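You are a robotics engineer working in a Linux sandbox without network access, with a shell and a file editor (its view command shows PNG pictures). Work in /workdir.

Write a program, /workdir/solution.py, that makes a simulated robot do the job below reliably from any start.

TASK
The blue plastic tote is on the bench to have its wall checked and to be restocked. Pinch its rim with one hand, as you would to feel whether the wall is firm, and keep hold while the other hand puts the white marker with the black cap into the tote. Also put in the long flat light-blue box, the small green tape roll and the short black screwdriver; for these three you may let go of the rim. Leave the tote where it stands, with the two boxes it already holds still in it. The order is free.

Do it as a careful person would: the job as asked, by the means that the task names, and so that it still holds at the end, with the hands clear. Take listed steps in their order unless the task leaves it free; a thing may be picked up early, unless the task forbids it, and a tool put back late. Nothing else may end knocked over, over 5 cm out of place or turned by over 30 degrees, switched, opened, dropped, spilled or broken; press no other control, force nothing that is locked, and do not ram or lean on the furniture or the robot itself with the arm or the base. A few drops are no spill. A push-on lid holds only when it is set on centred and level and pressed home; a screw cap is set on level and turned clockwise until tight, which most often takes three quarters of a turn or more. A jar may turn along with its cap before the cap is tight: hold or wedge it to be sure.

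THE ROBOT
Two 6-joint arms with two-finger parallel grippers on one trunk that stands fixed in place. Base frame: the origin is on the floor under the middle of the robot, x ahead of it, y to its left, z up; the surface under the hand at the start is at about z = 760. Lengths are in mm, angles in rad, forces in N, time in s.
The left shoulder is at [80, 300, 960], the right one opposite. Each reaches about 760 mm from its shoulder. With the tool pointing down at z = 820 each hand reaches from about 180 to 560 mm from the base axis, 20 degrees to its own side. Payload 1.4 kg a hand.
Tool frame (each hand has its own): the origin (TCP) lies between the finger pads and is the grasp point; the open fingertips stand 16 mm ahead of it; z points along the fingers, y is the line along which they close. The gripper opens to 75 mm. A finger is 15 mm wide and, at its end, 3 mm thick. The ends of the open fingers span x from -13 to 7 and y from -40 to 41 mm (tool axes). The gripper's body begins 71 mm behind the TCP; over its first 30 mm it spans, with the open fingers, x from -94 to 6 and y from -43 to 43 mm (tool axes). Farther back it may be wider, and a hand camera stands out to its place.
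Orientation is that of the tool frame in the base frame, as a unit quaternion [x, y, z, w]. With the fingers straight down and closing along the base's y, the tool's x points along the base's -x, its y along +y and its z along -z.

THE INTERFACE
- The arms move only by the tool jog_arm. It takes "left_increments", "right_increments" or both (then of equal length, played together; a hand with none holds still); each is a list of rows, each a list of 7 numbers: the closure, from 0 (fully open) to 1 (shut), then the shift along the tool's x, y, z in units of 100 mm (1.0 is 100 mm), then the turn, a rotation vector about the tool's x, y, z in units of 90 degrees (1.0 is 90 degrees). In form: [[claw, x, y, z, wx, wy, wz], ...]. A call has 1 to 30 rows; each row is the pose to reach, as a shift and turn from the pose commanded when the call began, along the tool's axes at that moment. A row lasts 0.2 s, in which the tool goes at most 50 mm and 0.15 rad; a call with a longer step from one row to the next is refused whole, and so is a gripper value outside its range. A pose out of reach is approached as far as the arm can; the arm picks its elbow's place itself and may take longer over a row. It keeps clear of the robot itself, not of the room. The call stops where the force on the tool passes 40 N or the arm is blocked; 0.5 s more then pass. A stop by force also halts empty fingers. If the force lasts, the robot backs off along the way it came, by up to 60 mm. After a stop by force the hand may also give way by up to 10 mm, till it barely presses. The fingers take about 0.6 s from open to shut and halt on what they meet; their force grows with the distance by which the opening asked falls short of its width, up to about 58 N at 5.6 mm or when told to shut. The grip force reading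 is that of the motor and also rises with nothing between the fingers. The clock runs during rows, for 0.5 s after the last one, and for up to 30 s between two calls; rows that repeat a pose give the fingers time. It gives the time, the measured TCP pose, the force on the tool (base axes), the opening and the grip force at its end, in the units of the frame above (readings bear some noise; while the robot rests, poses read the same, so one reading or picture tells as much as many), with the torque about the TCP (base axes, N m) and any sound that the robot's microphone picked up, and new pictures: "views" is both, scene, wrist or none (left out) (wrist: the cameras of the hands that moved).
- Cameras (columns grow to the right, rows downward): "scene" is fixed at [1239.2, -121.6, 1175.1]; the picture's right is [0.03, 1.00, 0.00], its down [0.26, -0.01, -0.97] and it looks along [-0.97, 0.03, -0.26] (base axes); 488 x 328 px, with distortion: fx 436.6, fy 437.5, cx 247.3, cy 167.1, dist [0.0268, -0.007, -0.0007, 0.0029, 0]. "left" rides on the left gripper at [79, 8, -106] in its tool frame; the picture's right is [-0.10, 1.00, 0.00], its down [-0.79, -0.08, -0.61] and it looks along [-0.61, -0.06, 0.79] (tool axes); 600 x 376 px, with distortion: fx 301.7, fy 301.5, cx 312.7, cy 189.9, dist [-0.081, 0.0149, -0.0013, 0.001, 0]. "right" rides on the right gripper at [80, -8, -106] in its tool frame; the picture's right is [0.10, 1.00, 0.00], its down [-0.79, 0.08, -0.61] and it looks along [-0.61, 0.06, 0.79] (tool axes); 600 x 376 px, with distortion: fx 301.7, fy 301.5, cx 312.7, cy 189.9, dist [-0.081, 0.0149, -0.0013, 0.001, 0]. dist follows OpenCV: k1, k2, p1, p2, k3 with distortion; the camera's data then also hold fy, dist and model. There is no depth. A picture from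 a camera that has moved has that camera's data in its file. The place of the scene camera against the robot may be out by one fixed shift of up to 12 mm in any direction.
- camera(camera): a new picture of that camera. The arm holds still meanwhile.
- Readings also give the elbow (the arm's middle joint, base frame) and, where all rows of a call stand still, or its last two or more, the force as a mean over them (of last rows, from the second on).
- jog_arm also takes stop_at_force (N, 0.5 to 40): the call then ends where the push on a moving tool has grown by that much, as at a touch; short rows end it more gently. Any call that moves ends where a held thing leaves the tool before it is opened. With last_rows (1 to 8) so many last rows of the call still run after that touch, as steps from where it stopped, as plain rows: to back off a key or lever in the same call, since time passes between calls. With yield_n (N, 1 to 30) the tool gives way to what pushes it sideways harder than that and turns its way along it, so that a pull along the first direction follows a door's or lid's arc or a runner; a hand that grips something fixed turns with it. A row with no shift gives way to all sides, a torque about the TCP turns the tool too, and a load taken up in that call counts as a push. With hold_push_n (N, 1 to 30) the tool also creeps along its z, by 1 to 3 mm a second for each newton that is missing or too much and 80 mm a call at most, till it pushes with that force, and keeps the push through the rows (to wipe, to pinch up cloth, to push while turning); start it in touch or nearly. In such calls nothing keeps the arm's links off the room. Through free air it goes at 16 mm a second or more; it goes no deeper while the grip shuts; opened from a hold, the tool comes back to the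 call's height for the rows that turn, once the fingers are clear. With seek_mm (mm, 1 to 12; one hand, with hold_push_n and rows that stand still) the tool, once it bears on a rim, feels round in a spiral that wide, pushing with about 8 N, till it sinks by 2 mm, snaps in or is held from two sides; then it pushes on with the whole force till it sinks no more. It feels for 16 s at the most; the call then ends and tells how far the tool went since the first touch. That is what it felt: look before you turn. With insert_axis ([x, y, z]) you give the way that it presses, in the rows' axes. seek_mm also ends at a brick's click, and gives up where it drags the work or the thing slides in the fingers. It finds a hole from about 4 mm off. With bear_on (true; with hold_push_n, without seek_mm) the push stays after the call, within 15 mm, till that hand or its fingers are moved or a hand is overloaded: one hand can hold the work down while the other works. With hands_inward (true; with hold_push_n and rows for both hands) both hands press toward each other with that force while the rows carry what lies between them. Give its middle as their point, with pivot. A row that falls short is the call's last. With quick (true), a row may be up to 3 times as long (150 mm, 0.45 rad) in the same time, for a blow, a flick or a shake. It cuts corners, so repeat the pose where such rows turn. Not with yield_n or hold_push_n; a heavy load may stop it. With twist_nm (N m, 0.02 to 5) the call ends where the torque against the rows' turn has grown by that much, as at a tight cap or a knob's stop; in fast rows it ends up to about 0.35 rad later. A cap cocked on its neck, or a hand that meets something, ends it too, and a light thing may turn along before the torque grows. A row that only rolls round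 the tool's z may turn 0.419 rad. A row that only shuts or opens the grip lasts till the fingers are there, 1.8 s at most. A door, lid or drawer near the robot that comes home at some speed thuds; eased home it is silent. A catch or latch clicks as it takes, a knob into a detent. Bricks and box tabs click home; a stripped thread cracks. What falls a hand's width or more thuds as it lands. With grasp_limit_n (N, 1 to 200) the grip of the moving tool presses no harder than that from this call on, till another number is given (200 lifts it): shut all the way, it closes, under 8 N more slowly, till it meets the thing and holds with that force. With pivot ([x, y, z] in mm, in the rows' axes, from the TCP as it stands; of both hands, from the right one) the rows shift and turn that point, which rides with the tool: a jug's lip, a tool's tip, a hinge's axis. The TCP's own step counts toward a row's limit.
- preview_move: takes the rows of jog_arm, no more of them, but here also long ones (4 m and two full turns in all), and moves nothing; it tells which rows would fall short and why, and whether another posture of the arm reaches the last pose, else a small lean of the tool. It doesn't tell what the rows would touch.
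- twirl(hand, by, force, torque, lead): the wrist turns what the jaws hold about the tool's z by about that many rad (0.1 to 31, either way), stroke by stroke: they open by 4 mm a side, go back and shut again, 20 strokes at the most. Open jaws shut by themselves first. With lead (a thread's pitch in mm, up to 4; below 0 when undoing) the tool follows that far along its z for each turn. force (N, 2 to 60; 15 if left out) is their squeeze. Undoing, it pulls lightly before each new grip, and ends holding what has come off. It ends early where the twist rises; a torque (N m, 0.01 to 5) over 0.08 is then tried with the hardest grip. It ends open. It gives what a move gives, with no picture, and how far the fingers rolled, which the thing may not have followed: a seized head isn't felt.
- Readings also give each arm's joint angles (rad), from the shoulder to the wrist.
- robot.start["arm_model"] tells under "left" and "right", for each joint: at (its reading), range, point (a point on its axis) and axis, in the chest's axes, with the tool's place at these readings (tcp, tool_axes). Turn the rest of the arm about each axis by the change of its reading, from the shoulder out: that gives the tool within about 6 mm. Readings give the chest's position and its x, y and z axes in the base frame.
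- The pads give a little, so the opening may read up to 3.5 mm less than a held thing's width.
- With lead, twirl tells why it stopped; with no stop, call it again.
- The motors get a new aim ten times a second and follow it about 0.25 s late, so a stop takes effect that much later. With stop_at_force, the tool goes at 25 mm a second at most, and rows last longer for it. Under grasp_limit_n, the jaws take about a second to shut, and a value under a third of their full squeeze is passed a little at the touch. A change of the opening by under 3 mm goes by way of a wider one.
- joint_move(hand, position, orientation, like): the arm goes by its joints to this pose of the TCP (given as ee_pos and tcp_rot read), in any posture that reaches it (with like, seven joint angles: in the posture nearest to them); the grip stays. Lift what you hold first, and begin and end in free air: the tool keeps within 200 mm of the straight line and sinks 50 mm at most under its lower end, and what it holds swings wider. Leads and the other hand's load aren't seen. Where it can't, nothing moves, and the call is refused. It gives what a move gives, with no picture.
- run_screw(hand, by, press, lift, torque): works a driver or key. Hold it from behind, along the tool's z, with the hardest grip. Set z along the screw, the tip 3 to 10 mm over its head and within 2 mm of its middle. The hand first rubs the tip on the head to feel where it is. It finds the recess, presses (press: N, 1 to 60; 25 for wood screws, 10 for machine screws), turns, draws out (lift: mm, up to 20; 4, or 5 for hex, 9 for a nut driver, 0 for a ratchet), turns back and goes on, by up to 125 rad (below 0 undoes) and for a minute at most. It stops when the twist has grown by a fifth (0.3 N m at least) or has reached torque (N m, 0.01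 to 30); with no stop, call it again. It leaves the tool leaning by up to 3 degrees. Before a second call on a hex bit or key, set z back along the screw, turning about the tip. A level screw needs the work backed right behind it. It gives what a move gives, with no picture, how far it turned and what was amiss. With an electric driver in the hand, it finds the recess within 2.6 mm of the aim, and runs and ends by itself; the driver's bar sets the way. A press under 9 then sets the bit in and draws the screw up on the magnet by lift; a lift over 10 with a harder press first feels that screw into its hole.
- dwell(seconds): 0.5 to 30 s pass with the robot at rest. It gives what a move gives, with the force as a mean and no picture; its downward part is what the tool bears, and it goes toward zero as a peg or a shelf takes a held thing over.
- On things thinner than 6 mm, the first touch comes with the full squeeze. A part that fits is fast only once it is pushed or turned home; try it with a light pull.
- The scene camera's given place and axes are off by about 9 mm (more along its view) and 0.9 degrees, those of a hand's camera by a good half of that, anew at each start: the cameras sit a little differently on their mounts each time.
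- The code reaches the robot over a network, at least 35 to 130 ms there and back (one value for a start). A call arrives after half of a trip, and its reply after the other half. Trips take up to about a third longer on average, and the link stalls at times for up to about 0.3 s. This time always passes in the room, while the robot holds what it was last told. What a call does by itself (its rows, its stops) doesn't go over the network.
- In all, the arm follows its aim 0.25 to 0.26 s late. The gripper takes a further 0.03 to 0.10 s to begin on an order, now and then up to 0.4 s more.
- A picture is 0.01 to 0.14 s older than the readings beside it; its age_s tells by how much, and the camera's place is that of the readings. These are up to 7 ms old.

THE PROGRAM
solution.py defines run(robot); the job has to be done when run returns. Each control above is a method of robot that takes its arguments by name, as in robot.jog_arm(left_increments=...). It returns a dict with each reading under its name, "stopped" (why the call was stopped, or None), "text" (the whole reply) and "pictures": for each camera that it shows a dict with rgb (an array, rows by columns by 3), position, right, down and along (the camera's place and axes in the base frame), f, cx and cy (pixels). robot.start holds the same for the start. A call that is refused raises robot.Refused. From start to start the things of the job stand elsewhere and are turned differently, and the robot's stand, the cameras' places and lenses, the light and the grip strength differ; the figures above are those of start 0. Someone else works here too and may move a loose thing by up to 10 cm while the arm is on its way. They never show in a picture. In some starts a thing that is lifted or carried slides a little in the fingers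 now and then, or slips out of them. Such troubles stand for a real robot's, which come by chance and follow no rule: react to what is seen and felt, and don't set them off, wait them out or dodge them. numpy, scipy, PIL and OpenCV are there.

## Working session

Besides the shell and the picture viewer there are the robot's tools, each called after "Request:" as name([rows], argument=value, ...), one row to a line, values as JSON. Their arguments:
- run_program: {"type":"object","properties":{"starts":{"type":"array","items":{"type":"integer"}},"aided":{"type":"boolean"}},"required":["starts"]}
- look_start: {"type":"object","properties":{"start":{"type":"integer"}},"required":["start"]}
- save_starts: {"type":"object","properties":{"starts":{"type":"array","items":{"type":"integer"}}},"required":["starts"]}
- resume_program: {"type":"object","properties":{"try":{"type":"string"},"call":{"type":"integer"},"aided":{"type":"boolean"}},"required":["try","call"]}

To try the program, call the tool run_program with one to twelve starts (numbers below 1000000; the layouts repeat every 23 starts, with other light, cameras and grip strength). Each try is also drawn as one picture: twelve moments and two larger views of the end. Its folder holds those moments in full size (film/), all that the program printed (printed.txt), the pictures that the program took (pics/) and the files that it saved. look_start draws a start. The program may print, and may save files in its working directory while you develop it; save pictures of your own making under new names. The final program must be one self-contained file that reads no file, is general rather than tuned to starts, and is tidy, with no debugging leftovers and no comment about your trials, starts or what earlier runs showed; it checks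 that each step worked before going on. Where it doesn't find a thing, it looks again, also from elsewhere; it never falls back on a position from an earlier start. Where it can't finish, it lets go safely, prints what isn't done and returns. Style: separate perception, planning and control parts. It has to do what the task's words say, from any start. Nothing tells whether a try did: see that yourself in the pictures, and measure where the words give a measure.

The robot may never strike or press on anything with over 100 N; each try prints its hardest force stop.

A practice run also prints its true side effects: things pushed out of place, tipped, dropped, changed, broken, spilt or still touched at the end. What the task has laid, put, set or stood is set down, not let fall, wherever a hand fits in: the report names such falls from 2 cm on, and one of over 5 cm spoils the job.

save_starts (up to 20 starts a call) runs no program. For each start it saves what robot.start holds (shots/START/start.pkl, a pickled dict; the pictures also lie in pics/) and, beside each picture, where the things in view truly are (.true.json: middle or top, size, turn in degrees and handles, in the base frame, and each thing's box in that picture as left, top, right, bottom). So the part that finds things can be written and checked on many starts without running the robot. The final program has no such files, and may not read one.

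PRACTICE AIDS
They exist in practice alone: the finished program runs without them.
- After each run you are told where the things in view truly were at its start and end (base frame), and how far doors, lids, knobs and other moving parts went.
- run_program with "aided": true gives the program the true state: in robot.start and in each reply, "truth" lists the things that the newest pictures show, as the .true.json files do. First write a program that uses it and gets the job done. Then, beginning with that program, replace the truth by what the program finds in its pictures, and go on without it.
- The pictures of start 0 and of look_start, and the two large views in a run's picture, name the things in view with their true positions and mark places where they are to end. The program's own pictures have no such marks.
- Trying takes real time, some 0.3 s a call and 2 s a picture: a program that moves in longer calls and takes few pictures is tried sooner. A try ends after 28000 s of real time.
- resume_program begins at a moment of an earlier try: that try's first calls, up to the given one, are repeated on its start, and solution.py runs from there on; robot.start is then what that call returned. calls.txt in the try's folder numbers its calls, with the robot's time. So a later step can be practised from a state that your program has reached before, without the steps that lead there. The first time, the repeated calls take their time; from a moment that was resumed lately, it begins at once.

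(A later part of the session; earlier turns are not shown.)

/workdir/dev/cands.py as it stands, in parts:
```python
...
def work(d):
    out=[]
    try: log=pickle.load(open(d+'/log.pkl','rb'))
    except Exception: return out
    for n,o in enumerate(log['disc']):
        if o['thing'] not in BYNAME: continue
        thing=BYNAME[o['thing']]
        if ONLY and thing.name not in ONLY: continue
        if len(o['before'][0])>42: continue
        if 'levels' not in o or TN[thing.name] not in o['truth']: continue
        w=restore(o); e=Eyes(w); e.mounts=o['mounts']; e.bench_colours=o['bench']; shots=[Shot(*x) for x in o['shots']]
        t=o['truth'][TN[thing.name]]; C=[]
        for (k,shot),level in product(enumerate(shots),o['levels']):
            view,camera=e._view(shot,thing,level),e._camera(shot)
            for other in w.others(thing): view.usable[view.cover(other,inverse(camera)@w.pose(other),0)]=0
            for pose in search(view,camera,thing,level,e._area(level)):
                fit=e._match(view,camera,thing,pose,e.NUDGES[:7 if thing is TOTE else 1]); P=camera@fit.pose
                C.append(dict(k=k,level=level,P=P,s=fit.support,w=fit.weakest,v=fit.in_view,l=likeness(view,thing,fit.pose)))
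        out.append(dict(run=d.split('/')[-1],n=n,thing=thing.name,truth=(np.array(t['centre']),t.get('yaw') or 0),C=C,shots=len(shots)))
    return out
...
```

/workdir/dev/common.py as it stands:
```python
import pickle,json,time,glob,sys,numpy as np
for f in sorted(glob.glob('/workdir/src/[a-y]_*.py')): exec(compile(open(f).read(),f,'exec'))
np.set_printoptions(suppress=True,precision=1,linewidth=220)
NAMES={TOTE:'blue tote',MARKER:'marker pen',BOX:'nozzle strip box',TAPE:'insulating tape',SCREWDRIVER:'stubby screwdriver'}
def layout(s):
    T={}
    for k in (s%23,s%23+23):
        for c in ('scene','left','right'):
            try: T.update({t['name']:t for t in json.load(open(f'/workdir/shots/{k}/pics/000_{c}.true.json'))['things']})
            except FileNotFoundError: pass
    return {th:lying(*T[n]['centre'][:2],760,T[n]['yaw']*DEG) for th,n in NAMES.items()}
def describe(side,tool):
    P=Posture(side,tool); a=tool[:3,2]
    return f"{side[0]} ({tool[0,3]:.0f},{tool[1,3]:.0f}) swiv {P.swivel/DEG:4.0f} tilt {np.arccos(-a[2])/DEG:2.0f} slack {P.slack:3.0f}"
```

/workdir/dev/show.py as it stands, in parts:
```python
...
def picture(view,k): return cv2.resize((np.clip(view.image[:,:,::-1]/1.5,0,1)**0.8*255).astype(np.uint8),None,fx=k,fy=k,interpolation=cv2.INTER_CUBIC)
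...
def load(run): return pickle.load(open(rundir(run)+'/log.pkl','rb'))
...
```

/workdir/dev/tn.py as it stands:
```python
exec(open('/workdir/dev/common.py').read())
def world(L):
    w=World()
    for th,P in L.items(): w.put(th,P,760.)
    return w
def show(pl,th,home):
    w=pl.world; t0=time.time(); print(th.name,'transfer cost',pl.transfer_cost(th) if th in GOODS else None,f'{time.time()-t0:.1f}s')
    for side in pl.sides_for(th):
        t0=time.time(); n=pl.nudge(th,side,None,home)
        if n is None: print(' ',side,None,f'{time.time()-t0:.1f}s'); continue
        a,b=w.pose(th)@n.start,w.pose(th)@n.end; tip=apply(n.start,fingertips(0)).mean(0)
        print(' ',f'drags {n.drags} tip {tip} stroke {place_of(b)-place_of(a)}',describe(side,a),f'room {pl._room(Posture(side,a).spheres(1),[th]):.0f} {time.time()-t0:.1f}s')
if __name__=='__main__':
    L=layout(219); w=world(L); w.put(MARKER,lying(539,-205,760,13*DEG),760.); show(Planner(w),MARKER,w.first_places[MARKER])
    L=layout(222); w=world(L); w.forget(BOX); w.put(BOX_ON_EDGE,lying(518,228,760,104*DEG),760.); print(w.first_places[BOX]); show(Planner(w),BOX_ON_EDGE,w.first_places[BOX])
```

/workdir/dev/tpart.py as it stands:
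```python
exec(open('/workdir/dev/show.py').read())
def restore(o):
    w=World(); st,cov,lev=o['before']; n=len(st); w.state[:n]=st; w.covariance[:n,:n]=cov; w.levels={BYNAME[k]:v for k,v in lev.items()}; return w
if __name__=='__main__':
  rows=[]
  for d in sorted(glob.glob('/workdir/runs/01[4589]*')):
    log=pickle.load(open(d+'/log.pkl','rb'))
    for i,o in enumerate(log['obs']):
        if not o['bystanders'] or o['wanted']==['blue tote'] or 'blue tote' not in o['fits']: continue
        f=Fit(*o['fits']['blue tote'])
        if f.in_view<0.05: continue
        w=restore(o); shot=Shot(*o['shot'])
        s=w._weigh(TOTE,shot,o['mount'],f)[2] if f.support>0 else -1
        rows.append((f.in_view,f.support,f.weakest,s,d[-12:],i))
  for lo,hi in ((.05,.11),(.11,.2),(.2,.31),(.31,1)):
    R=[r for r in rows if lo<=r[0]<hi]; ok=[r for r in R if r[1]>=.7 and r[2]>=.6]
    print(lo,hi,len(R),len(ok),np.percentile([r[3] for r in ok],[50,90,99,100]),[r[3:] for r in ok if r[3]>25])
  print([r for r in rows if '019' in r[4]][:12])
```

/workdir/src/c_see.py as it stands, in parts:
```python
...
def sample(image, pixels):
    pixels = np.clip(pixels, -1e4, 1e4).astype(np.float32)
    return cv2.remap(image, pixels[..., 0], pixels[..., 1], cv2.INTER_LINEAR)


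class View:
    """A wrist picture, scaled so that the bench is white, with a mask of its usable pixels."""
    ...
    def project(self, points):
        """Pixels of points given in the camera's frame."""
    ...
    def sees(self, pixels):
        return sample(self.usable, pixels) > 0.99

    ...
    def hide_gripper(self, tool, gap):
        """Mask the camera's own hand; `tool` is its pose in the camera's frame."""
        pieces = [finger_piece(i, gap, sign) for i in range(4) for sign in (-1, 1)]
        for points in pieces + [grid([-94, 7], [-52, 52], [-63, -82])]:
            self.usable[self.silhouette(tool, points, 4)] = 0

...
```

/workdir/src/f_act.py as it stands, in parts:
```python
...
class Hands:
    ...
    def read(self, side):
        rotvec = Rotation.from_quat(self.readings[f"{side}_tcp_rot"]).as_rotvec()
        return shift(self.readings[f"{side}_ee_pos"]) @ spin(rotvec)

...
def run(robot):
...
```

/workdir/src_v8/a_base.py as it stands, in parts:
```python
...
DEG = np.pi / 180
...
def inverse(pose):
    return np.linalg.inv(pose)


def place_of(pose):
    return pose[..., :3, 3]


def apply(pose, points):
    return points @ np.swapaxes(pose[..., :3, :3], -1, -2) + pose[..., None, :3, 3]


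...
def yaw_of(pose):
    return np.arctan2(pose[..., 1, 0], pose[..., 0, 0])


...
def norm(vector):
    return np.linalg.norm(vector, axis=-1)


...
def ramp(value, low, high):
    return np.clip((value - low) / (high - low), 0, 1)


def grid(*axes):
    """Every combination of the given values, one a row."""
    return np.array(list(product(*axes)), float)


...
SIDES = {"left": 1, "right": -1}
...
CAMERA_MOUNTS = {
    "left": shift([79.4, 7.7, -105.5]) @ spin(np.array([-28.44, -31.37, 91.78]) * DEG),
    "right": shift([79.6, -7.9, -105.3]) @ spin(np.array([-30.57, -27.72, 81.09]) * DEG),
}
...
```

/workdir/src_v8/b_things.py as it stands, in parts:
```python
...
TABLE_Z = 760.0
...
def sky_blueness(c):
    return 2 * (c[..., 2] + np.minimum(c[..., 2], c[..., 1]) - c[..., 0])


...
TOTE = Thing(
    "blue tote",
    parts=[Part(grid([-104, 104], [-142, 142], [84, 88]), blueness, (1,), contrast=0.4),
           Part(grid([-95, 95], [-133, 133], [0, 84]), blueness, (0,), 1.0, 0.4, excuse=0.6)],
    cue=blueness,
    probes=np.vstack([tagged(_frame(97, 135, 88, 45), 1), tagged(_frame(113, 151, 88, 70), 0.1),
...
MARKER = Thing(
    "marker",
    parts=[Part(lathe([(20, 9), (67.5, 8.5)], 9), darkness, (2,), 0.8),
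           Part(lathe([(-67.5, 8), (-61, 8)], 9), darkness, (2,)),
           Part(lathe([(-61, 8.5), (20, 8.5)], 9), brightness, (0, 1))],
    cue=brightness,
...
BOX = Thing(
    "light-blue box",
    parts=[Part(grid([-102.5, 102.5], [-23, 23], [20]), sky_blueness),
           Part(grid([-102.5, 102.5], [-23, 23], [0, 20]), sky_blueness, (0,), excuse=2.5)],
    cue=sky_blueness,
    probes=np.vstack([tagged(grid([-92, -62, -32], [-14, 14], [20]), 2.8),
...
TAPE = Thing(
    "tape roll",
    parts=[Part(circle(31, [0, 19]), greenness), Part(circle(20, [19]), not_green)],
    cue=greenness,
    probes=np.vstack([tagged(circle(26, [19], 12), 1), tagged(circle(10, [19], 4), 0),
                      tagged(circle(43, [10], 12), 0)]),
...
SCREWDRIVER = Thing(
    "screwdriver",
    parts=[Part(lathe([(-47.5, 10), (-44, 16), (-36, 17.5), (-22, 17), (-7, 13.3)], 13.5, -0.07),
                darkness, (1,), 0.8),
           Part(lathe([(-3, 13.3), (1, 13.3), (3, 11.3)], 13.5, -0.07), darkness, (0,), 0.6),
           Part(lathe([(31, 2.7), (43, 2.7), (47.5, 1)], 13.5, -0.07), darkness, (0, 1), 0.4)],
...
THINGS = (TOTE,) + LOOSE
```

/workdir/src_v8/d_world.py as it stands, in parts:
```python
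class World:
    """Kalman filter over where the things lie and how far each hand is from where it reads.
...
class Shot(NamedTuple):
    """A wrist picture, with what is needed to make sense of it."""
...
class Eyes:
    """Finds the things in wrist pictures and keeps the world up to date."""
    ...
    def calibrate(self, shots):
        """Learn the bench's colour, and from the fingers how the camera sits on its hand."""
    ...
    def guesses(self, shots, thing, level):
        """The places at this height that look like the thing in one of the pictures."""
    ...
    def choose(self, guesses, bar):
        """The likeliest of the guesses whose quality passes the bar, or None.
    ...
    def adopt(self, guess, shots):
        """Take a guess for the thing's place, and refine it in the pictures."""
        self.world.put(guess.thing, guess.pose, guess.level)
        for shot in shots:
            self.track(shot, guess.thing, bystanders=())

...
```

View /workdir/dev/z.png

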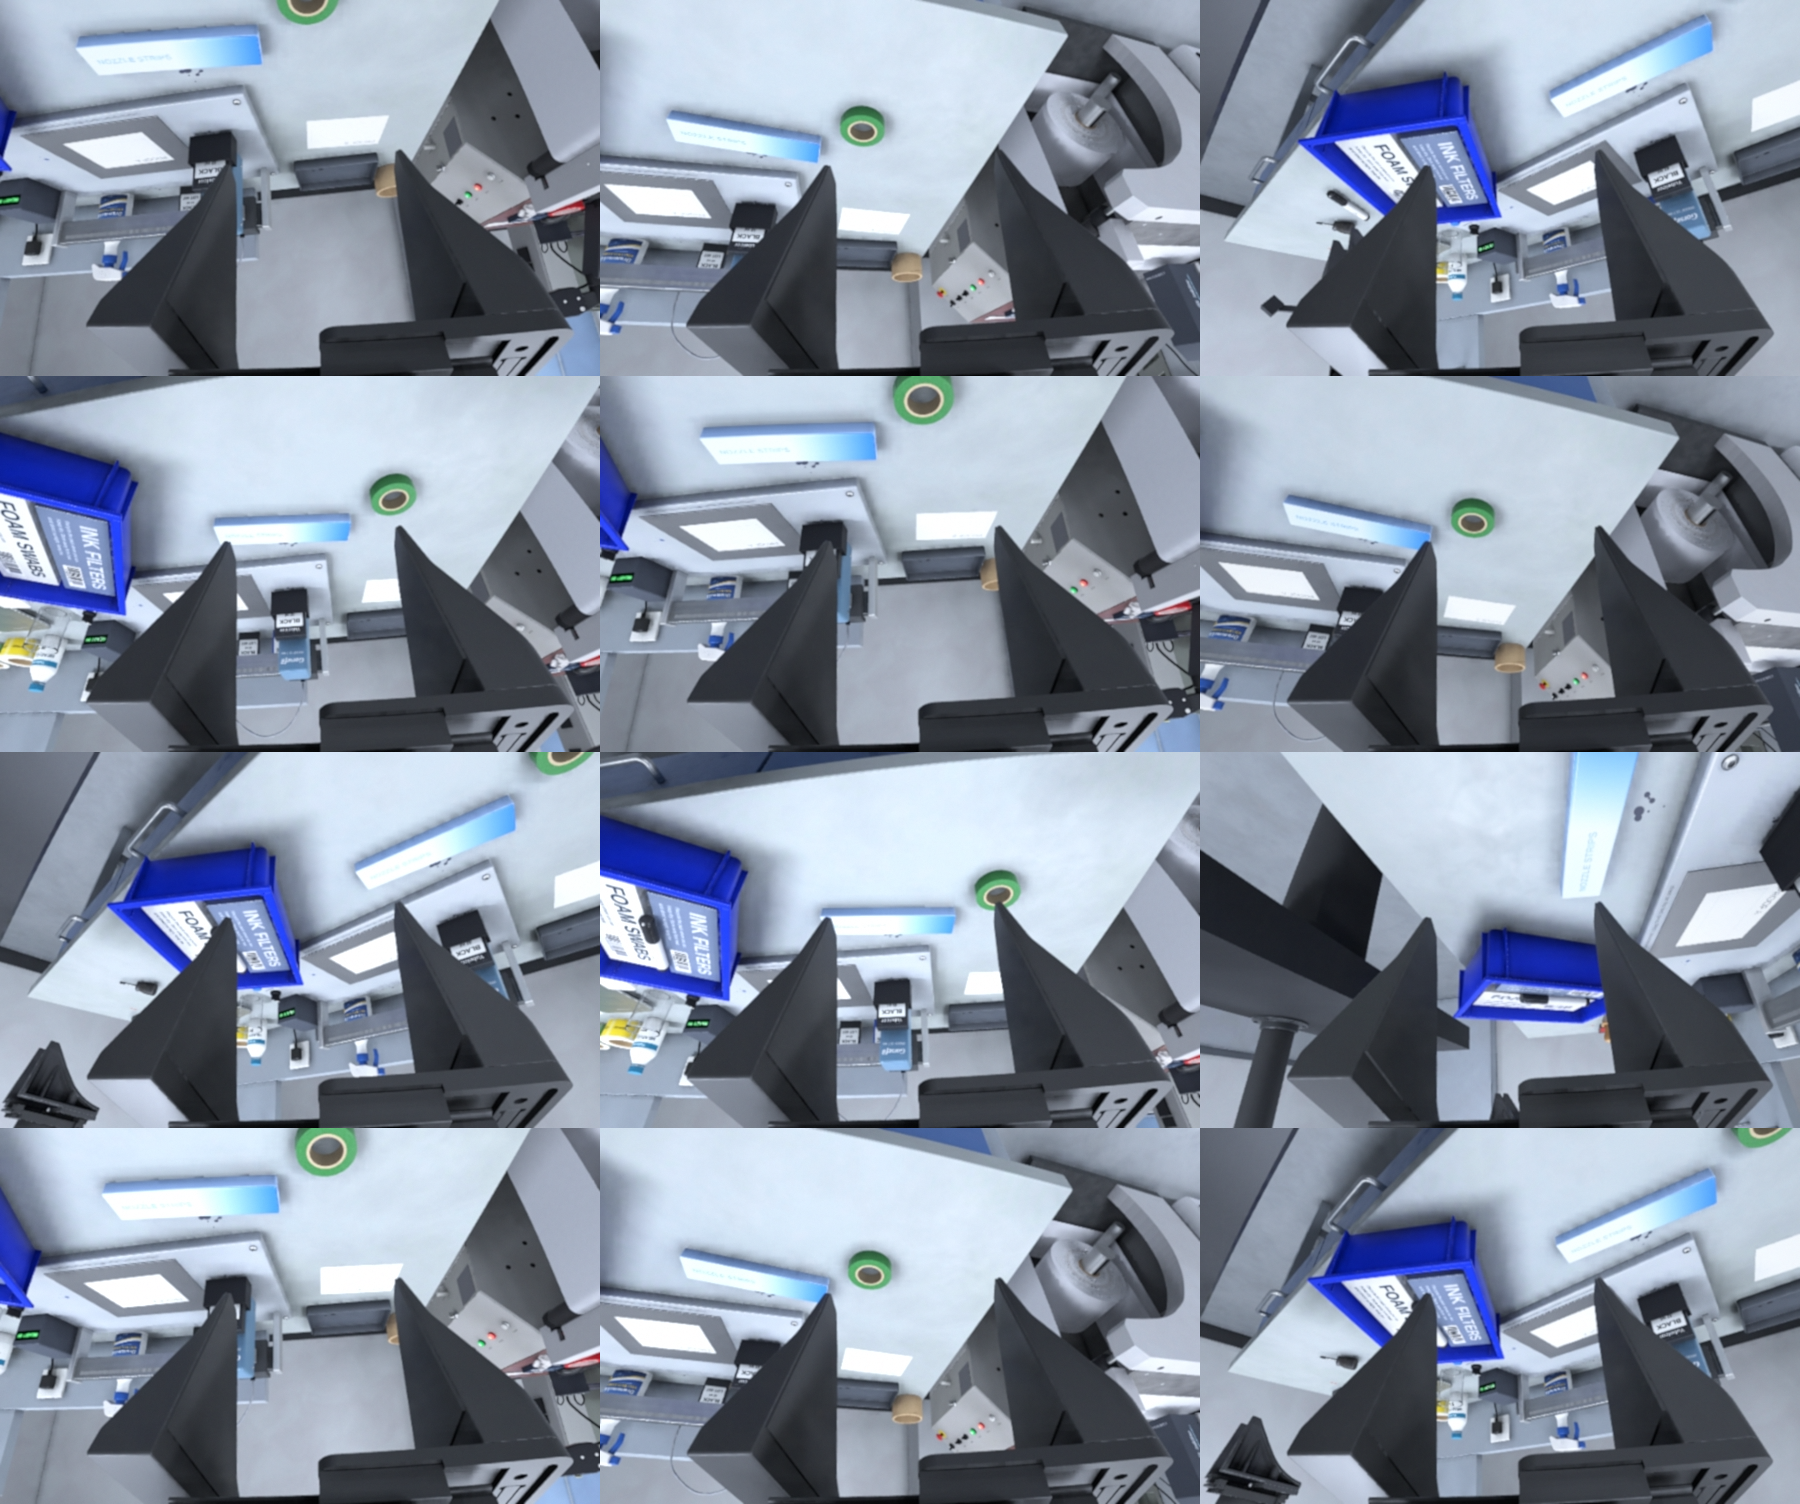

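```bash
cd /workdir && cat > dev/load.py <<'E'
exec(open('/workdir/dev/common.py').read())
from PIL import Image
import os,re
def load_shot(f):
    j=json.load(open(f[:-4]+'.json')); side='left' if 'left' in os.path.basename(f) else 'right'
    j['rgb']=np.array(Image.open(f).convert('RGB'))
    cam=np.eye(4); cam[:3,:3]=Rotation.from_matrix(np.c_[j['right'],j['down'],j['along']]).as_matrix(); cam[:3,3]=j['position']
    return Shot(side,j,cam@inverse(CAMERA_MOUNTS[side]),75.0,np.zeros((0,4)))
def survey_shots(run):
    out={}
    for side in SIDES:
        fs=[f for f in sorted(glob.glob(f'{run}/pics/*_{side}.png')) if not os.path.basename(f).startswith('000')][:4]
        out[side]=[load_shot(f) for f in fs]
    return out
def do_survey(run,verbose=False):
    w=World(); e=Eyes(w); S=survey_shots(run); shots=[]
    for side in SIDES:
        e.calibrate(S[side]); shots+=reversed(S[side])
    T=layout(int(run.split('start')[-1])); res={}
    for thing in (TOTE,TAPE,BOX,MARKER,SCREWDRIVER):
        gs=e.guesses(shots,thing,TABLE_Z)
        near=[g for g in gs if norm(place_of(g.pose)[:2]-place_of(T[thing])[:2])<45]
        far=[g for g in gs if norm(place_of(g.pose)[:2]-place_of(T[thing])[:2])>=45]
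        res[thing.name]=(max([g.quality for g in near],default=0),max([g.quality for g in far],default=0))
        if verbose: print(thing.name,[(round(g.quality,2),place_of(g.pose)[:2].round(),round(yaw_of(g.pose)/DEG)) for g in sorted(gs,key=lambda g:-g.quality)[:5]])
        g=e.choose(gs,0.5)
        if g: e.adopt(g,shots)
    return w,e,shots,res
E
cat > dev/t1.py <<'E'
exec(open('/workdir/dev/load.py').read())
w,e,shots,res=do_survey('runs/032_start406',True)
print(e.bench_colours,res)
s=shots[3]; im=s.picture['rgb']
for x in range(90,260,15):
    c=im[58-int((x-90)*0.06),x]; print(x,c,c/e.bench_colours['left'],round(float(sky_blueness(c/e.bench_colours['left'])),2))
E
python dev/t1.py; ls runs | wc -l; ls runs | tr '\n' ' '
```

```text
blue tote [(np.float64(0.8), array([419., -77.]), 58), (np.float64(0.8), array([419., -77.]), 58), (np.float64(0.72), array([405., -96.]), 57), (np.float64(0.72), array([405., -95.]), 57), (np.float64(0.69), array([423., -79.]), 57)]
tape roll [(np.float64(0.98), array([452., 395.]), 0), (np.float64(0.98), array([453., 393.]), 0), (np.float64(0.46), array([457., 399.]), 0), (np.float64(0.38), array([454., 407.]), 0)]
light-blue box [(np.float64(0.2), array([499., 229.]), 84), (np.float64(0.18), array([496., 230.]), 81), (np.float64(0.15), array([496., 233.]), 79), (np.float64(0.14), array([503., 264.]), 84), (np.float64(0.13), array([511., 322.]), -97)]
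marker [(np.float64(0.84), array([ 430., -399.]), 150), (np.float64(0.76), array([ 431., -399.]), 149), (np.float64(0.27), array([ 506., -491.]), -159), (np.float64(0.24), array([598., -12.]), -108), (np.float64(0.22), array([ 504., -489.]), -156)]
screwdriver [(np.float64(0.52), array([ 444., -522.]), -150), (np.float64(0.5), array([ 445., -524.]), -149), (np.float64(0.37), array([ 489., -508.]), 0), (np.float64(0.24), array([574., -13.]), 77), (np.float64(0.22), array([467., 620.]), 2)]
{'left': array([198.7, 215.8, 234.8], dtype=float32), 'right': array([201.6, 225. , 244.7], dtype=float32)} {'blue tote': (np.float64(0.7978861874389178), np.float64(0.4554587112070609)), 'tape roll': (np.float64(0.982403367173689), 0), 'light-blue box': (np.float64(0.20091246714985977), np.float64(0.12663335447621848)), 'marker': (np.float64(0.8359234568989296), np.float64(0.26818862129270793)), 'screwdriver': (np.float64(0.5154271179789179), np.float64(0.23540677667971915))}
90 [238 250 255] [1.2 1.2 1.1] 1.95
105 [232 246 255] [1.2 1.1 1.1] 2.01
120 [230 248 255] [1.2 1.1 1.1] 2.03
135 [237 251 255] [1.2 1.2 1.1] 1.96
150 [228 245 255] [1.1 1.1 1.1] 2.05
165 [229 247 255] [1.2 1.1 1.1] 2.04
180 [229 250 255] [1.2 1.2 1.1] 2.04
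195 [205 242 255] [1.  1.1 1.1] 2.28
210 [175 227 255] [0.9 1.1 1.1] 2.51
225 [145 209 255] [0.7 1.  1.1] 2.65
240 [112 188 255] [0.6 0.9 1.1] 2.79
255 [ 82 165 255] [0.4 0.8 1.1] 2.88
144
003_start0 004_start4 005_start2 006_start0 006_start11 006_start13 006_start18 006_start20 006_start7 007_start0 008_start0 008_start11 008_start18 008_start20 009_start100 009_start101 009_start102 009_start104 009_start106 009_start107 010_start103 010_start105 010_start108 010_start109 010_start110 010_start111 010_start112 010_start113 010_start114 011_start111 012_start111 013_start108 013_start111 013_start115 013_start116 013_start117 013_start118 013_start119 013_start120 013_start121 013_start122 014_start123 014_start124 014_start125 014_start126 014_start127 014_start128 014_start129 014_start130 014_start131 014_start132 014_start133 014_start134 015_start145 015_start148 015_start149 015_start150 015_start151 015_start152 015_start155 015_start157 015_start172 015_start180 016_start200 016_start201 016_start202 016_start203 016_start204 016_start205 016_start206 016_start207 016_start208 016_start209 016_start210 016_start211 017_start212 017_start213 017_start214 017_start215 017_start216 017_start217 017_start218 017_start219 017_start220 017_start221 017_start222 018_start219 018_start222 019_start219 020_start219 021_start19 022_start219 023_start222 024_start300 024_start301 024_start302 024_start303 024_start304 024_start305 024_start306 024_start307 024_start308 024_start309 024_start310 024_start311 025_start312 025_start313 025_start314 025_start315 025_start316 025_start317 026_start313 027_start318 027_start319 028_start320 028_start321 028_start322 028_start323 028_start324 028_start325 028_start326 028_start327 029_start325 029_start330 029_start331 029_start332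 029_start333 029_start334 029_start335 029_start336 030_start322 031_start334 032_start400 032_start401 032_start402 032_start403 032_start404 032_start405 032_start406 032_start407 032_start408 032_start409 032_start410 032_start411 
```

```bash
cd /workdir && cat > dev/t2.py <<'E'
exec(open('/workdir/dev/load.py').read())
runs={}
for r in sorted(glob.glob('runs/*')):
    n=int(r[5:8]); s=int(r.split('start')[-1])
    if n>=9 and n not in (11,12,18,19,20,22,23,26,30,31) and s not in runs: runs[s]=r
out=[]
for s,r in runs.items():
    S=survey_shots(r); b={}
    for side in SIDES:
        tool=inverse(CAMERA_MOUNTS[side]); bench=grid(np.arange(390,580,8),SIDES[side]*np.arange(180,560,8),[TABLE_Z]); col=[]
        for shot in S[side]:
            v=View(shot.picture,1); v.hide_gripper(tool,75); px=v.project(apply(tool@inverse(shot.read),bench))[None]
            col.append(sample(v.image,px)[v.sees(px)])
        b[side]=np.median(np.vstack(col),0)
    out.append((s,r,b))
pickle.dump(out,open('dev/benches.pkl','wb'))
out.sort(key=lambda o:-o[2]['left'].max())
for s,r,b in out[:22]+out[-8:]: print(r,b['left'].round(),b['right'].round())
print(len(out)); print(np.percentile([[o[2][s].max() for s in SIDES] for o in out],[0,10,25,50,75,90,100],axis=0))
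E
python dev/t2.py
```

```text
Traceback (most recent call last):
  File "/workdir/dev/t2.py", line 14, in <module>
    b[side]=np.median(np.vstack(col),0)
                      ~~~~~~~~~^^^^^
ValueError: need at least one array to concatenate
```

```bash
cd /workdir && for r in runs/*; do echo -n "$(basename $r):$(ls $r/pics 2>/dev/null | grep -c png) "; done; df -h /workdir | tail -1
```

```text
003_start0:43 004_start4:24 005_start2:42 006_start0:47 006_start11:21 006_start13:36 006_start18:42 006_start20:50 006_start7:32 007_start0:3 008_start0:48 008_start11:32 008_start18:46 008_start20:42 009_start100:34 009_start101:34 009_start102:40 009_start104:34 009_start106:46 009_start107:50 010_start103:34 010_start105:40 010_start108:39 010_start109:34 010_start110:40 010_start111:43 010_start112:50 010_start113:34 010_start114:40 011_start111:3 012_start111:0 013_start108:38 013_start111:47 013_start115:80 013_start116:38 013_start117:44 013_start118:38 013_start119:54 013_start120:38 013_start121:44 013_start122:48 014_start123:38 014_start124:44 014_start125:38 014_start126:39 014_start127:44 014_start128:47 014_start129:62 014_start130:38 014_start131:40 014_start132:38 014_start133:38 014_start134:38 015_start145:44 015_start148:45 015_start149:38 015_start150:42 015_start151:38 015_start152:61 015_start155:38 015_start157:38 015_start172:38 015_start180:46 016_start200:47 016_start201:56 016_start202:38 016_start203:38 016_start204:63 016_start205:38 016_start206:43 016_start207:38 016_start208:38 016_start209:38 016_start210:38 016_start211:46 017_start212:38 017_start213:44 017_start214:50 017_start215:38 017_start216:47 017_start217:40 017_start218:38 017_start219:94 017_start220:38 017_start221:38 017_start222:155 018_start219:44 018_start222:44 019_start219:58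 020_start219:39 021_start19:3 022_start219:26 023_start222:52 024_start300:54 024_start301:44 024_start302:40 024_start303:85 024_start304:62 024_start305:38 024_start306:72 024_start307:38 024_start308:44 024_start309:69 024_start310:38 024_start311:44 025_start312:115 025_start313:364 025_start314:262 025_start315:203 025_start316:237 025_start317:165 026_start313:27 027_start318:36 027_start319:44 028_start320:72 028_start321:81 028_start322:83 028_start323:78 028_start324:65 028_start325:187 028_start326:81 028_start327:65 029_start325:106 029_start330:74 029_start331:109 029_start332:59 029_start333:75 029_start334:145 029_start335:59 029_start336:77 030_start322:43 031_start334:89 032_start400:44 032_start401:44 032_start402:38 032_start403:38 032_start404:38 032_start405:44 032_start406:94 032_start407:38 032_start408:38 032_start409:44 032_start410:49 032_start411:54 /dev/vda        252G  8.4G   73G  11% /
```

```bash
cd /workdir && sed -i 's/not in (11,12,18,19,20,22,23,26,30,31)/not in (11,12,18,19,20,21,22,23,26,30,31)/' dev/t2.py && python dev/t2.py
```

```text
runs/024_start302 [233. 240. 241.] [175. 181. 172.]
runs/024_start306 [238. 212. 193.] [222. 221. 210.]
runs/017_start213 [222. 236. 237.] [232. 231. 216.]
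runs/032_start406 [199. 216. 235.] [202. 225. 245.]
runs/015_start145 [230. 234. 228.] [196. 201. 190.]
runs/017_start222 [230. 228. 229.] [183. 179. 174.]
runs/015_start152 [191. 210. 230.] [166. 172. 178.]
runs/024_start311 [196. 215. 227.] [191. 198. 201.]
runs/024_start300 [207. 219. 227.] [198. 209. 215.]
runs/024_start305 [217. 224. 222.] [231. 231. 219.]
runs/013_start121 [215. 222. 215.] [205. 206. 198.]
runs/016_start207 [222. 205. 193.] [198. 199. 201.]
runs/009_start104 [193. 208. 221.] [165. 185. 200.]
runs/024_start303 [207. 219. 217.] [210. 211. 203.]
runs/015_start150 [216. 218. 213.] [211. 214. 204.]
runs/015_start157 [217. 213. 212.] [198. 200. 196.]
runs/009_start106 [204. 217. 215.] [199. 212. 211.]
runs/016_start202 [204. 216. 205.] [241. 245. 233.]
runs/017_start219 [216. 211. 205.] [210. 214. 214.]
runs/016_start200 [209. 214. 203.] [180. 181. 170.]
runs/010_start110 [205. 212. 210.] [210. 210. 201.]
runs/013_start117 [196. 207. 212.] [213. 213. 207.]
runs/032_start411 [159. 165. 164.] [143. 147. 150.]
runs/015_start172 [161. 164. 160.] [166. 168. 160.]
runs/032_start405 [157. 163. 161.] [175. 177. 170.]
runs/032_start407 [162. 162. 157.] [166. 166. 160.]
runs/032_start408 [154. 160. 153.] [155. 163. 156.]
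runs/015_start149 [149. 155. 159.] [170. 175. 174.]
runs/024_start307 [146. 157. 158.] [157. 165. 162.]
runs/025_start316 [151. 151. 148.] [171. 166. 150.]
115
[[151.4 128.9]
 [169.6 160.5]
 [178.3 168.8]
 [190.  183.1]
 [204.9 200.3]
 [221.5 214.2]
 [240.6 244.7]]
```

```bash
cd /workdir && cat > dev/t3.py <<'E'
exec(open('/workdir/dev/load.py').read())
out=pickle.load(open('dev/benches.pkl','rb'))
rows=[]
for s,r,b in out:
    S=survey_shots(r)
    for side in SIDES:
        px=np.vstack([cv2.blur(sh.picture['rgb'],(3,3)).reshape(-1,3) for sh in S[side]])
        white=np.percentile(px,99.5,axis=0)
        rows.append((s,side,b[side],white,white/b[side]))
rows.sort(key=lambda r:r[4].min())
np.set_printoptions(precision=2)
for r in rows[:25]+rows[100:105]+rows[-10:]: print(r[0],r[1],r[2].round(),r[3],r[4])
print(np.percentile([r[4].min() for r in rows],[0,5,10,25,50,75,90,100]))
pickle.dump(rows,open('dev/whites.pkl','wb'))
E
python dev/t3.py
```

```text
202 right [241. 245. 233.] [255. 255. 255.] [1.06 1.04 1.1 ]
406 right [202. 225. 245.] [255. 255. 255.] [1.26 1.13 1.04]
302 left [233. 240. 241.] [255. 255. 255.] [1.09 1.06 1.06]
217 right [238. 227. 209.] [255. 255. 254.] [1.07 1.12 1.22]
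306 left [238. 212. 193.] [255. 247. 236.] [1.07 1.17 1.22]
213 left [222. 236. 237.] [255. 255. 255.] [1.15 1.08 1.08]
406 left [199. 216. 235.] [254. 255. 255.] [1.28 1.18 1.09]
145 left [230. 234. 228.] [255. 255. 255.] [1.11 1.09 1.12]
213 right [232. 231. 216.] [255. 255. 252.] [1.1  1.1  1.17]
127 right [231. 214. 194.] [255. 255. 255.] [1.1  1.19 1.32]
305 right [231. 231. 219.] [255. 255. 251.] [1.1  1.1  1.15]
222 left [230. 228. 229.] [255. 255. 255.] [1.11 1.12 1.11]
152 left [191. 210. 230.] [254. 255. 255.] [1.33 1.21 1.11]
311 left [196. 215. 227.] [250. 255. 255.] [1.28 1.19 1.12]
300 left [207. 219. 227.] [255. 255. 255.] [1.23 1.16 1.12]
305 left [217. 224. 222.] [255. 255. 255.] [1.17 1.14 1.15]
306 right [222. 221. 210.] [254. 254. 254.] [1.14 1.15 1.21]
121 left [215. 222. 215.] [255. 255. 255.] [1.19 1.15 1.19]
207 left [222. 205. 193.] [255. 255. 250.] [1.15 1.25 1.3 ]
104 left [193. 208. 221.] [246. 254. 255.] [1.28 1.22 1.16]
204 left [205. 203. 198.] [240. 235. 235.] [1.17 1.16 1.19]
131 right [211. 219. 211.] [248. 255. 255.] [1.18 1.16 1.21]
303 left [207. 219. 217.] [255. 255. 255.] [1.23 1.17 1.17]
150 left [216. 218. 213.] [255. 255. 255.] [1.18 1.17 1.2 ]
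157 left [217. 213. 212.] [255. 255. 255.] [1.17 1.2  1.21]
101 left [176. 178. 173.] [234. 234. 247.] [1.33 1.31 1.43]
120 right [190. 194. 190.] [255. 255. 255.] [1.34 1.32 1.34]
309 left [181. 190. 194.] [244. 251. 255.] [1.35 1.32 1.32]
206 left [167. 174. 171.] [223. 229. 230.] [1.34 1.32 1.34]
335 left [167. 177. 176.] [222. 233. 250.] [1.33 1.32 1.42]
151 right [156. 161. 165.] [255. 254. 254.] [1.63 1.58 1.54]
318 right [165. 162. 155.] [255. 253. 247.] [1.55 1.56 1.6 ]
111 right [153. 156. 158.] [243. 242. 245.] [1.59 1.55 1.55]
220 right [163. 163. 163.] [255. 255. 255.] [1.56 1.57 1.56]
203 right [125. 129. 128.] [204. 205. 208.] [1.64 1.59 1.62]
322 right [150. 152. 146.] [246. 243. 234.] [1.64 1.6  1.6 ]
411 right [143. 147. 150.] [238. 237. 240.] [1.67 1.61 1.6 ]
130 right [158. 156. 146.] [254. 253. 245.] [1.61 1.62 1.67]
335 right [148. 153. 151.] [245. 248. 245.] [1.65 1.62 1.63]
100 right [140. 143. 145.] [230. 232. 240.] [1.65 1.62 1.65]
[1.04 1.11 1.17 1.24 1.33 1.39 1.47 1.62]
```

```bash
cd /workdir && cat dev/tn3.py; echo ------; cat dev/show.py; echo -----; cat dev/cands.py; echo ----; cat dev/cscore.py; ls runs/*/log.pkl | wc -l;  ls runs/*/log.pkl | tr '\n' ' ' | sed 's/runs\///g; s/\/log.pkl//g'
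```

```text
exec(open('/workdir/dev/tn.py').read().split("if __name__")[0])
L=layout(334); w=world(L); w.forget(MARKER); w.put(TOTE,lying(539,-60,760,0),760.); w.put(BOX,lying(576,96,760,0),760.); show(Planner(w),BOX,w.first_places[BOX])
L=layout(322); w=world(L); print(L[TOTE][:2,3],yaw_of(L[TOTE])/DEG); w.put(MARKER,lying(403,-217,760,-8*DEG),760.); show(Planner(w),MARKER,w.first_places[MARKER])
------
exec(open('/workdir/dev/common.py').read())
BYNAME={t.name:t for t in THINGS}
def picture(view,k): return cv2.resize((np.clip(view.image[:,:,::-1]/1.5,0,1)**0.8*255).astype(np.uint8),None,fx=k,fy=k,interpolation=cv2.INTER_CUBIC)
def overlay(im,view,parts,pose,k):
    S,uv,n,w,*_=view.trace(pose,parts,3)
    for a,b,ww in zip(view.project(apply(pose,S)),uv,w):
        cv2.circle(im,tuple(np.round((a+0.5)*k-0.5).astype(int).tolist()),1,(0,0,255),-1)
        if ww>0.2: cv2.circle(im,tuple(np.round((b+0.5)*k-0.5).astype(int).tolist()),1,(0,255,0),-1)
def mkview(o):
    shot=Shot(*o['shot']); v=View(shot.picture,o['bench']); v.hide_gripper(inverse(o['mount']),shot.gap); return shot,v
def montage(ims,cols,path='/workdir/dev/z.png'):
    while len(ims)%cols: ims.append(np.zeros_like(ims[0]))
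    cv2.imwrite(path,np.vstack([np.hstack(ims[i:i+cols]) for i in range(0,len(ims),cols)]))
def rundir(run):
    a=str(run).split('.'); return glob.glob(f'/workdir/runs/{int(a[0]):03d}_'+('*' if len(a)<2 else 'start'+a[1]))[0]
def load(run): return pickle.load(open(rundir(run)+'/log.pkl','rb'))
if __name__=='__main__' and sys.argv[0].endswith('show.py'):
    ims=[]; n=len(sys.argv)-1; k=1.3 if n<=4 else 1 if n<=9 else 0.75; cache={}
    for a in sys.argv[1:]:
        run,i=a.split(':'); log=cache.get(run) or cache.setdefault(run,load(run))
        if i[0]=='h':
            o=log['inhand'][int(i[1:])]; shot,v=mkview(o); im=picture(v,k)
            overlay(im,v,BYNAME[o['thing']].parts,inverse(o['mount'])@(o['guess'] if o['result'] is None else o['result']),k)
        else:
            o=log['obs'][int(i)]; shot,v=mkview(o); im=picture(v,k); cam=o['tool']@o['mount']
            for nme,P in o['poses'].items():
                if nme in o['seen'] or nme in o['wanted']: overlay(im,v,BYNAME[nme].parts,o['fits'][nme][0] if 'fits' in o and nme in o['fits'] else inverse(cam)@P,k)
        m=cv2.resize(v.usable,None,fx=k,fy=k,interpolation=cv2.INTER_NEAREST).astype(np.uint8)
        cv2.drawContours(im,cv2.findContours(m,cv2.RETR_LIST,cv2.CHAIN_APPROX_SIMPLE)[0],-1,(0,160,160),1)
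        cv2.putText(im,a,(5,20),0,0.6,(0,255,255),2); ims.append(im)
    montage(ims,2 if n<=4 else 3 if n<=9 else 4)
-----
# dump all candidates of all logged searches
exec(open('/workdir/dev/tpart.py').read().split("if __name__=='__main__':\n  rows")[0])
from multiprocessing import Pool
TN={'blue tote':'blue tote','marker':'marker pen','light-blue box':'nozzle strip box','light-blue box on its edge':'nozzle strip box','tape roll':'insulating tape','screwdriver':'stubby screwdriver'}
def work(d):
    out=[]
    try: log=pickle.load(open(d+'/log.pkl','rb'))
    except Exception: return out
    for n,o in enumerate(log['disc']):
        if o['thing'] not in BYNAME: continue
        thing=BYNAME[o['thing']]
        if ONLY and thing.name not in ONLY: continue
        if len(o['before'][0])>42: continue
        if 'levels' not in o or TN[thing.name] not in o['truth']: continue
        w=restore(o); e=Eyes(w); e.mounts=o['mounts']; e.bench_colours=o['bench']; shots=[Shot(*x) for x in o['shots']]
        t=o['truth'][TN[thing.name]]; C=[]
        for (k,shot),level in product(enumerate(shots),o['levels']):
            view,camera=e._view(shot,thing,level),e._camera(shot)
            for other in w.others(thing): view.usable[view.cover(other,inverse(camera)@w.pose(other),0)]=0
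            for pose in search(view,camera,thing,level,e._area(level)):
                fit=e._match(view,camera,thing,pose,e.NUDGES[:7 if thing is TOTE else 1]); P=camera@fit.pose
                C.append(dict(k=k,level=level,P=P,s=fit.support,w=fit.weakest,v=fit.in_view,l=likeness(view,thing,fit.pose)))
        out.append(dict(run=d.split('/')[-1],n=n,thing=thing.name,truth=(np.array(t['centre']),t.get('yaw') or 0),C=C,shots=len(shots)))
    return out
ONLY=[a for a in sys.argv[3:]]
if __name__=='__main__':
    ds=[d for d in sorted(glob.glob('/workdir/runs/0*')) if int(d.split('/')[-1][:3])>=int(sys.argv[2])]
    with Pool(2) as p: R=sum(p.map(work,ds,1),[])
    pickle.dump(R,open(sys.argv[1],'wb')); print(len(R))
----
import pickle,sys,numpy as np
from numpy.linalg import norm
R=pickle.load(open(sys.argv[1],'rb'))
ramp=lambda v,a,b:np.clip((v-a)/(b-a),0,1)
yaw=lambda P:np.degrees(np.arctan2(P[1,0],P[0,0]))
def dyaw(a,b,th):
    per={'tape roll':1e-3,'blue tote':180,'light-blue box':180,'light-blue box on its edge':180}.get(th,360)
    return abs((a-b+per/2)%per-per/2)
def q0(c): return c['s']*np.sqrt(c['w'])*ramp(c['v'],0,.8)*np.sqrt(c['l'])
def q1(c): return c['s']*np.sqrt(c['w'])*ramp(c['v'],0,1)*np.sqrt(c['l'])
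def single(q):
    return lambda C,th:[q(c) for c in C]
def backed(q,f):
    def g(C,th):
        out=[]
        for c in C:
            o=[q(d) for d in C if d['k']!=c['k'] and d['level']==c['level'] and norm(d['P'][:2,3]-c['P'][:2,3])<25 and dyaw(yaw(d['P']),yaw(c['P']),th)<20]
            out.append(f(q(c),min(max(o,default=0),q(c))))
        return out
    return g
S={'q0':single(q0),'q1':single(q1),'b0.3':backed(q0,lambda a,b:0.7*a+0.3*b),'b1.3':backed(q1,lambda a,b:0.7*a+0.3*b),'b.5':backed(q0,lambda a,b:0.5*a+0.5*b)}
if __name__=='__main__':
  for th in sorted({r['thing'] for r in R}):
    print(th)
    for name,sc in S.items():
        T,F,bad=[],[],[]
        for r in R:
            if r['thing']!=th or not r['C']: continue
            q=np.array(sc(r['C'],th)); c,y=r['truth']
            ok=np.array([norm(d['P'][:2,3]-c[:2])<(60 if th=="blue tote" else 45) and dyaw(yaw(d['P']),y,th)<25 for d in r['C']])
            t,f=q[ok].max(initial=0),q[~ok].max(initial=0); T.append(t); F.append(f)
            if f>0.3 and f>t: bad.append(f"{r['run'][:3]}.{r['run'][9:]}:{r['n']}({t:.2f}/{f:.2f})")
        T,F=np.array(T),np.array(F)
        print(f"  {name:5} n{len(T)} true",np.percentile(T[T>0],[0,5,20,50]).round(2),'false',np.percentile(F,[50,80,95,100]).round(2),*bad[:6])
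106
003_start0 004_start4 005_start2 006_start0 006_start11 006_start13 006_start18 006_start20 006_start7 008_start0 008_start11 008_start18 008_start20 009_start100 009_start101 009_start102 009_start104 009_start106 009_start107 010_start103 010_start105 010_start108 010_start109 010_start110 010_start111 010_start112 010_start113 010_start114 013_start108 013_start111 013_start115 013_start116 013_start117 013_start118 013_start119 013_start120 013_start121 013_start122 014_start123 014_start124 014_start125 014_start126 014_start127 014_start128 014_start129 014_start130 014_start131 014_start132 014_start133 014_start134 015_start145 015_start148 015_start149 015_start150 015_start151 015_start152 015_start155 015_start157 015_start172 015_start180 018_start219 018_start222 019_start219 020_start219 021_start19 022_start219 023_start222 024_start300 024_start301 024_start302 024_start303 024_start304 024_start305 024_start306 024_start307 024_start308 024_start309 024_start310 024_start311 025_start312 025_start313 025_start314 025_start315 025_start316 025_start317 026_start313 027_start318 027_start319 028_start320 028_start321 028_start322 028_start323 028_start324 028_start325 028_start326 028_start327 029_start325 029_start330 029_start331 029_start332 029_start333 029_start334 029_start335 029_start336 030_start322 031_start334 
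```

```bash
cd /workdir && cat > dev/bench_exp.py <<'E'
exec(open('/workdir/dev/load.py').read())
from multiprocessing import Pool
cv2.setNumThreads(1)
B=pickle.load(open('/workdir/dev/benches.pkl','rb'))
CASTS={'nat':None,'blue':np.array([204,224,244.]),'red':np.array([244,222,202.]),'white':np.array([242,243,240.])}
_init=View.__init__
def variant(name):
    def init(self,picture,bench):
        _init(self,picture,bench)
        if np.isscalar(bench): return
        im=self.image; raw=picture['rgb']
        if 's' in name:
            gain=np.clip(0.33/np.maximum(255/bench-1,1e-3),1,float(name.split('s')[1][0])).astype(np.float32)
            im=im+np.maximum(im-1,0)*(gain-1)
        if 'r' in name:
            im=im+ramp(raw.astype(np.float32),247,253)*(im.max(-1,keepdims=True)-im)
        self.image=im.astype(np.float32)
    View.__init__=init
def expose(shot,bench,cast):
    if CASTS[cast] is None: return shot
    rgb=np.clip(shot.picture['rgb']*(CASTS[cast]/bench),0,255).round().astype(np.uint8)
    return shot._replace(picture={**shot.picture,'rgb':rgb})
def prepared(s,r):
    f=f'/workdir/dev/cache/{s}.pkl'
    if not os.path.exists(f):
        View.__init__=_init
        w=World(); e=Eyes(w); S=survey_shots(r); shots=[]
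        for side in SIDES: e.calibrate(S[side]); shots+=reversed(S[side])
        g=e.choose(e.guesses(shots,TOTE,TABLE_Z),0.3); e.adopt(g,shots)
        pickle.dump((w.state,w.covariance,e.mounts),open(f,'wb'))
    st,cov,m=pickle.load(open(f,'rb')); w=World(); w.state,w.covariance=st,cov; w.levels[TOTE]=TABLE_Z; e=Eyes(w); e.mounts=m
    return w,e
def work(a):
    (s,r,b),cast,names,things=a; things=[t for t in THINGS if t.name in things]
    w,e=prepared(s,r); S=survey_shots(r); T=layout(s); out={}
    shots=[expose(x,b[side],cast) for side in SIDES for x in S[side]]
    e.bench_colours={side:b[side] if CASTS[cast] is None else CASTS[cast] for side in SIDES}
    for name in names:
        variant(name)
        for thing in things:
            own=shots if thing is TOTE else shots[:4] if thing in (BOX,TAPE) else shots[4:]
            gs=e.guesses(own,thing,TABLE_Z); d=[norm(place_of(g.pose)[:2]-place_of(T[thing])[:2])<(60 if thing is TOTE else 30) for g in gs]
            out[name,thing.name]=(max([g.quality for g,k in zip(gs,d) if k],default=0),max([g.quality for g,k in zip(gs,d) if not k],default=0))
    return s,out
def table(jobs,title):
    with Pool(2) as p: R=p.map(work,jobs,1)
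    print('==',title,len(R))
    for key in sorted(R[0][1],key=lambda k:k[1]):
        t,f=np.array([o[key] for s,o in R]).T
        print(f'{key[1][:14]:14} {key[0]:5} true',' '.join(f'{v:.2f}' for v in np.percentile(t,[0,10,25,50])),'false',' '.join(f'{v:.2f}' for v in np.percentile(f,[50,90,100])),'| <.5:',(t<0.5).sum(),'<.3:',(t<.3).sum(),'wrong:',[s for s,o in R if o[key][1]>max(o[key][0],0.3)],flush=True)
    return R
if __name__=='__main__':
    os.makedirs('/workdir/dev/cache',exist_ok=True)
    names=sys.argv[1].split(','); things=[t.name for t in (BOX,MARKER)]
    bright=sorted(B,key=lambda o:-max(o[2]['left'].max(),o[2]['right'].max()))[:20]
    table([(o,'nat',names,things) for o in bright],'bright')
    for cast in ('blue','red','white'):
        table([(o,cast,names,things) for o in B if 200<=o[0]<=222],cast)
E
export OMP_NUM_THREADS=1 OPENBLAS_NUM_THREADS=1; time python dev/bench_exp.py 0,r,s3,s3r
```

```text
== bright 20
light-blue box 0     true 0.20 0.40 0.58 0.67 false 0.30 0.38 0.56 | <.5: 4 <.3: 1 wrong: []
light-blue box r     true 0.48 0.62 0.65 0.71 false 0.30 0.38 0.57 | <.5: 1 <.3: 0 wrong: []
light-blue box s3    true 0.38 0.76 0.84 0.91 false 0.35 0.49 0.53 | <.5: 1 <.3: 0 wrong: []
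light-blue box s3r   true 0.73 0.78 0.84 0.91 false 0.36 0.49 0.54 | <.5: 0 <.3: 0 wrong: []
marker         0     true 0.34 0.62 0.73 0.84 false 0.20 0.30 0.78 | <.5: 1 <.3: 0 wrong: [157]
marker         r     true 0.34 0.66 0.73 0.85 false 0.20 0.31 0.74 | <.5: 1 <.3: 0 wrong: [157]
marker         s3    true 0.34 0.72 0.75 0.85 false 0.21 0.32 0.58 | <.5: 1 <.3: 0 wrong: [157]
marker         s3r   true 0.34 0.73 0.76 0.87 false 0.20 0.35 0.58 | <.5: 1 <.3: 0 wrong: [157]
== blue 23
light-blue box 0     true 0.00 0.09 0.15 0.25 false 0.20 0.27 0.31 | <.5: 22 <.3: 16 wrong: []
light-blue box r     true 0.55 0.59 0.60 0.64 false 0.25 0.33 0.39 | <.5: 0 <.3: 0 wrong: []
light-blue box s3    true 0.16 0.20 0.32 0.46 false 0.25 0.30 0.38 | <.5: 14 <.3: 6 wrong: []
light-blue box s3r   true 0.69 0.81 0.84 0.87 false 0.42 0.59 0.59 | <.5: 0 <.3: 0 wrong: []
marker         0     true 0.37 0.57 0.69 0.78 false 0.21 0.50 0.60 | <.5: 1 <.3: 0 wrong: [203]
marker         r     true 0.38 0.59 0.77 0.85 false 0.22 0.52 0.62 | <.5: 1 <.3: 0 wrong: [203]
marker         s3    true 0.38 0.65 0.75 0.84 false 0.24 0.52 0.61 | <.5: 1 <.3: 0 wrong: [203]
marker         s3r   true 0.38 0.64 0.75 0.84 false 0.23 0.52 0.60 | <.5: 1 <.3: 0 wrong: [203]
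== red 23
light-blue box 0     true 0.58 0.77 0.84 0.86 false 0.32 0.45 0.49 | <.5: 0 <.3: 0 wrong: []
light-blue box r     true 0.57 0.63 0.76 0.85 false 0.31 0.37 0.47 | <.5: 0 <.3: 0 wrong: []
light-blue box s3    true 0.56 0.87 0.87 0.88 false 0.35 0.48 0.60 | <.5: 0 <.3: 0 wrong: []
light-blue box s3r   true 0.50 0.61 0.86 0.92 false 0.35 0.44 0.64 | <.5: 0 <.3: 0 wrong: []
marker         0     true 0.38 0.60 0.71 0.79 false 0.21 0.50 0.59 | <.5: 1 <.3: 0 wrong: [203]
marker         r     true 0.37 0.63 0.77 0.84 false 0.23 0.52 0.62 | <.5: 1 <.3: 0 wrong: [203]
marker         s3    true 0.38 0.66 0.76 0.84 false 0.23 0.52 0.61 | <.5: 1 <.3: 0 wrong: [203]
marker         s3r   true 0.38 0.65 0.75 0.84 false 0.24 0.52 0.58 | <.5: 1 <.3: 0 wrong: [203]
== white 23
light-blue box 0     true 0.35 0.43 0.50 0.53 false 0.22 0.27 0.30 | <.5: 6 <.3: 0 wrong: []
light-blue box r     true 0.37 0.45 0.50 0.54 false 0.21 0.29 0.32 | <.5: 6 <.3: 0 wrong: []
light-blue box s3    true 0.57 0.68 0.70 0.71 false 0.28 0.35 0.36 | <.5: 0 <.3: 0 wrong: []
light-blue box s3r   true 0.53 0.69 0.71 0.73 false 0.29 0.40 0.42 | <.5: 0 <.3: 0 wrong: []
marker         0     true 0.34 0.54 0.59 0.71 false 0.20 0.44 0.51 | <.5: 2 <.3: 0 wrong: [203]
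marker         r     true 0.34 0.55 0.60 0.72 false 0.21 0.45 0.52 | <.5: 1 <.3: 0 wrong: [203]
marker         s3    true 0.38 0.64 0.70 0.81 false 0.25 0.52 0.61 | <.5: 1 <.3: 0 wrong: [203]
marker         s3r   true 0.38 0.64 0.70 0.83 false 0.23 0.52 0.59 | <.5: 1 <.3: 0 wrong: [203]
real	6m46.209s
user	12m44.352s
sys	0m21.869s
```

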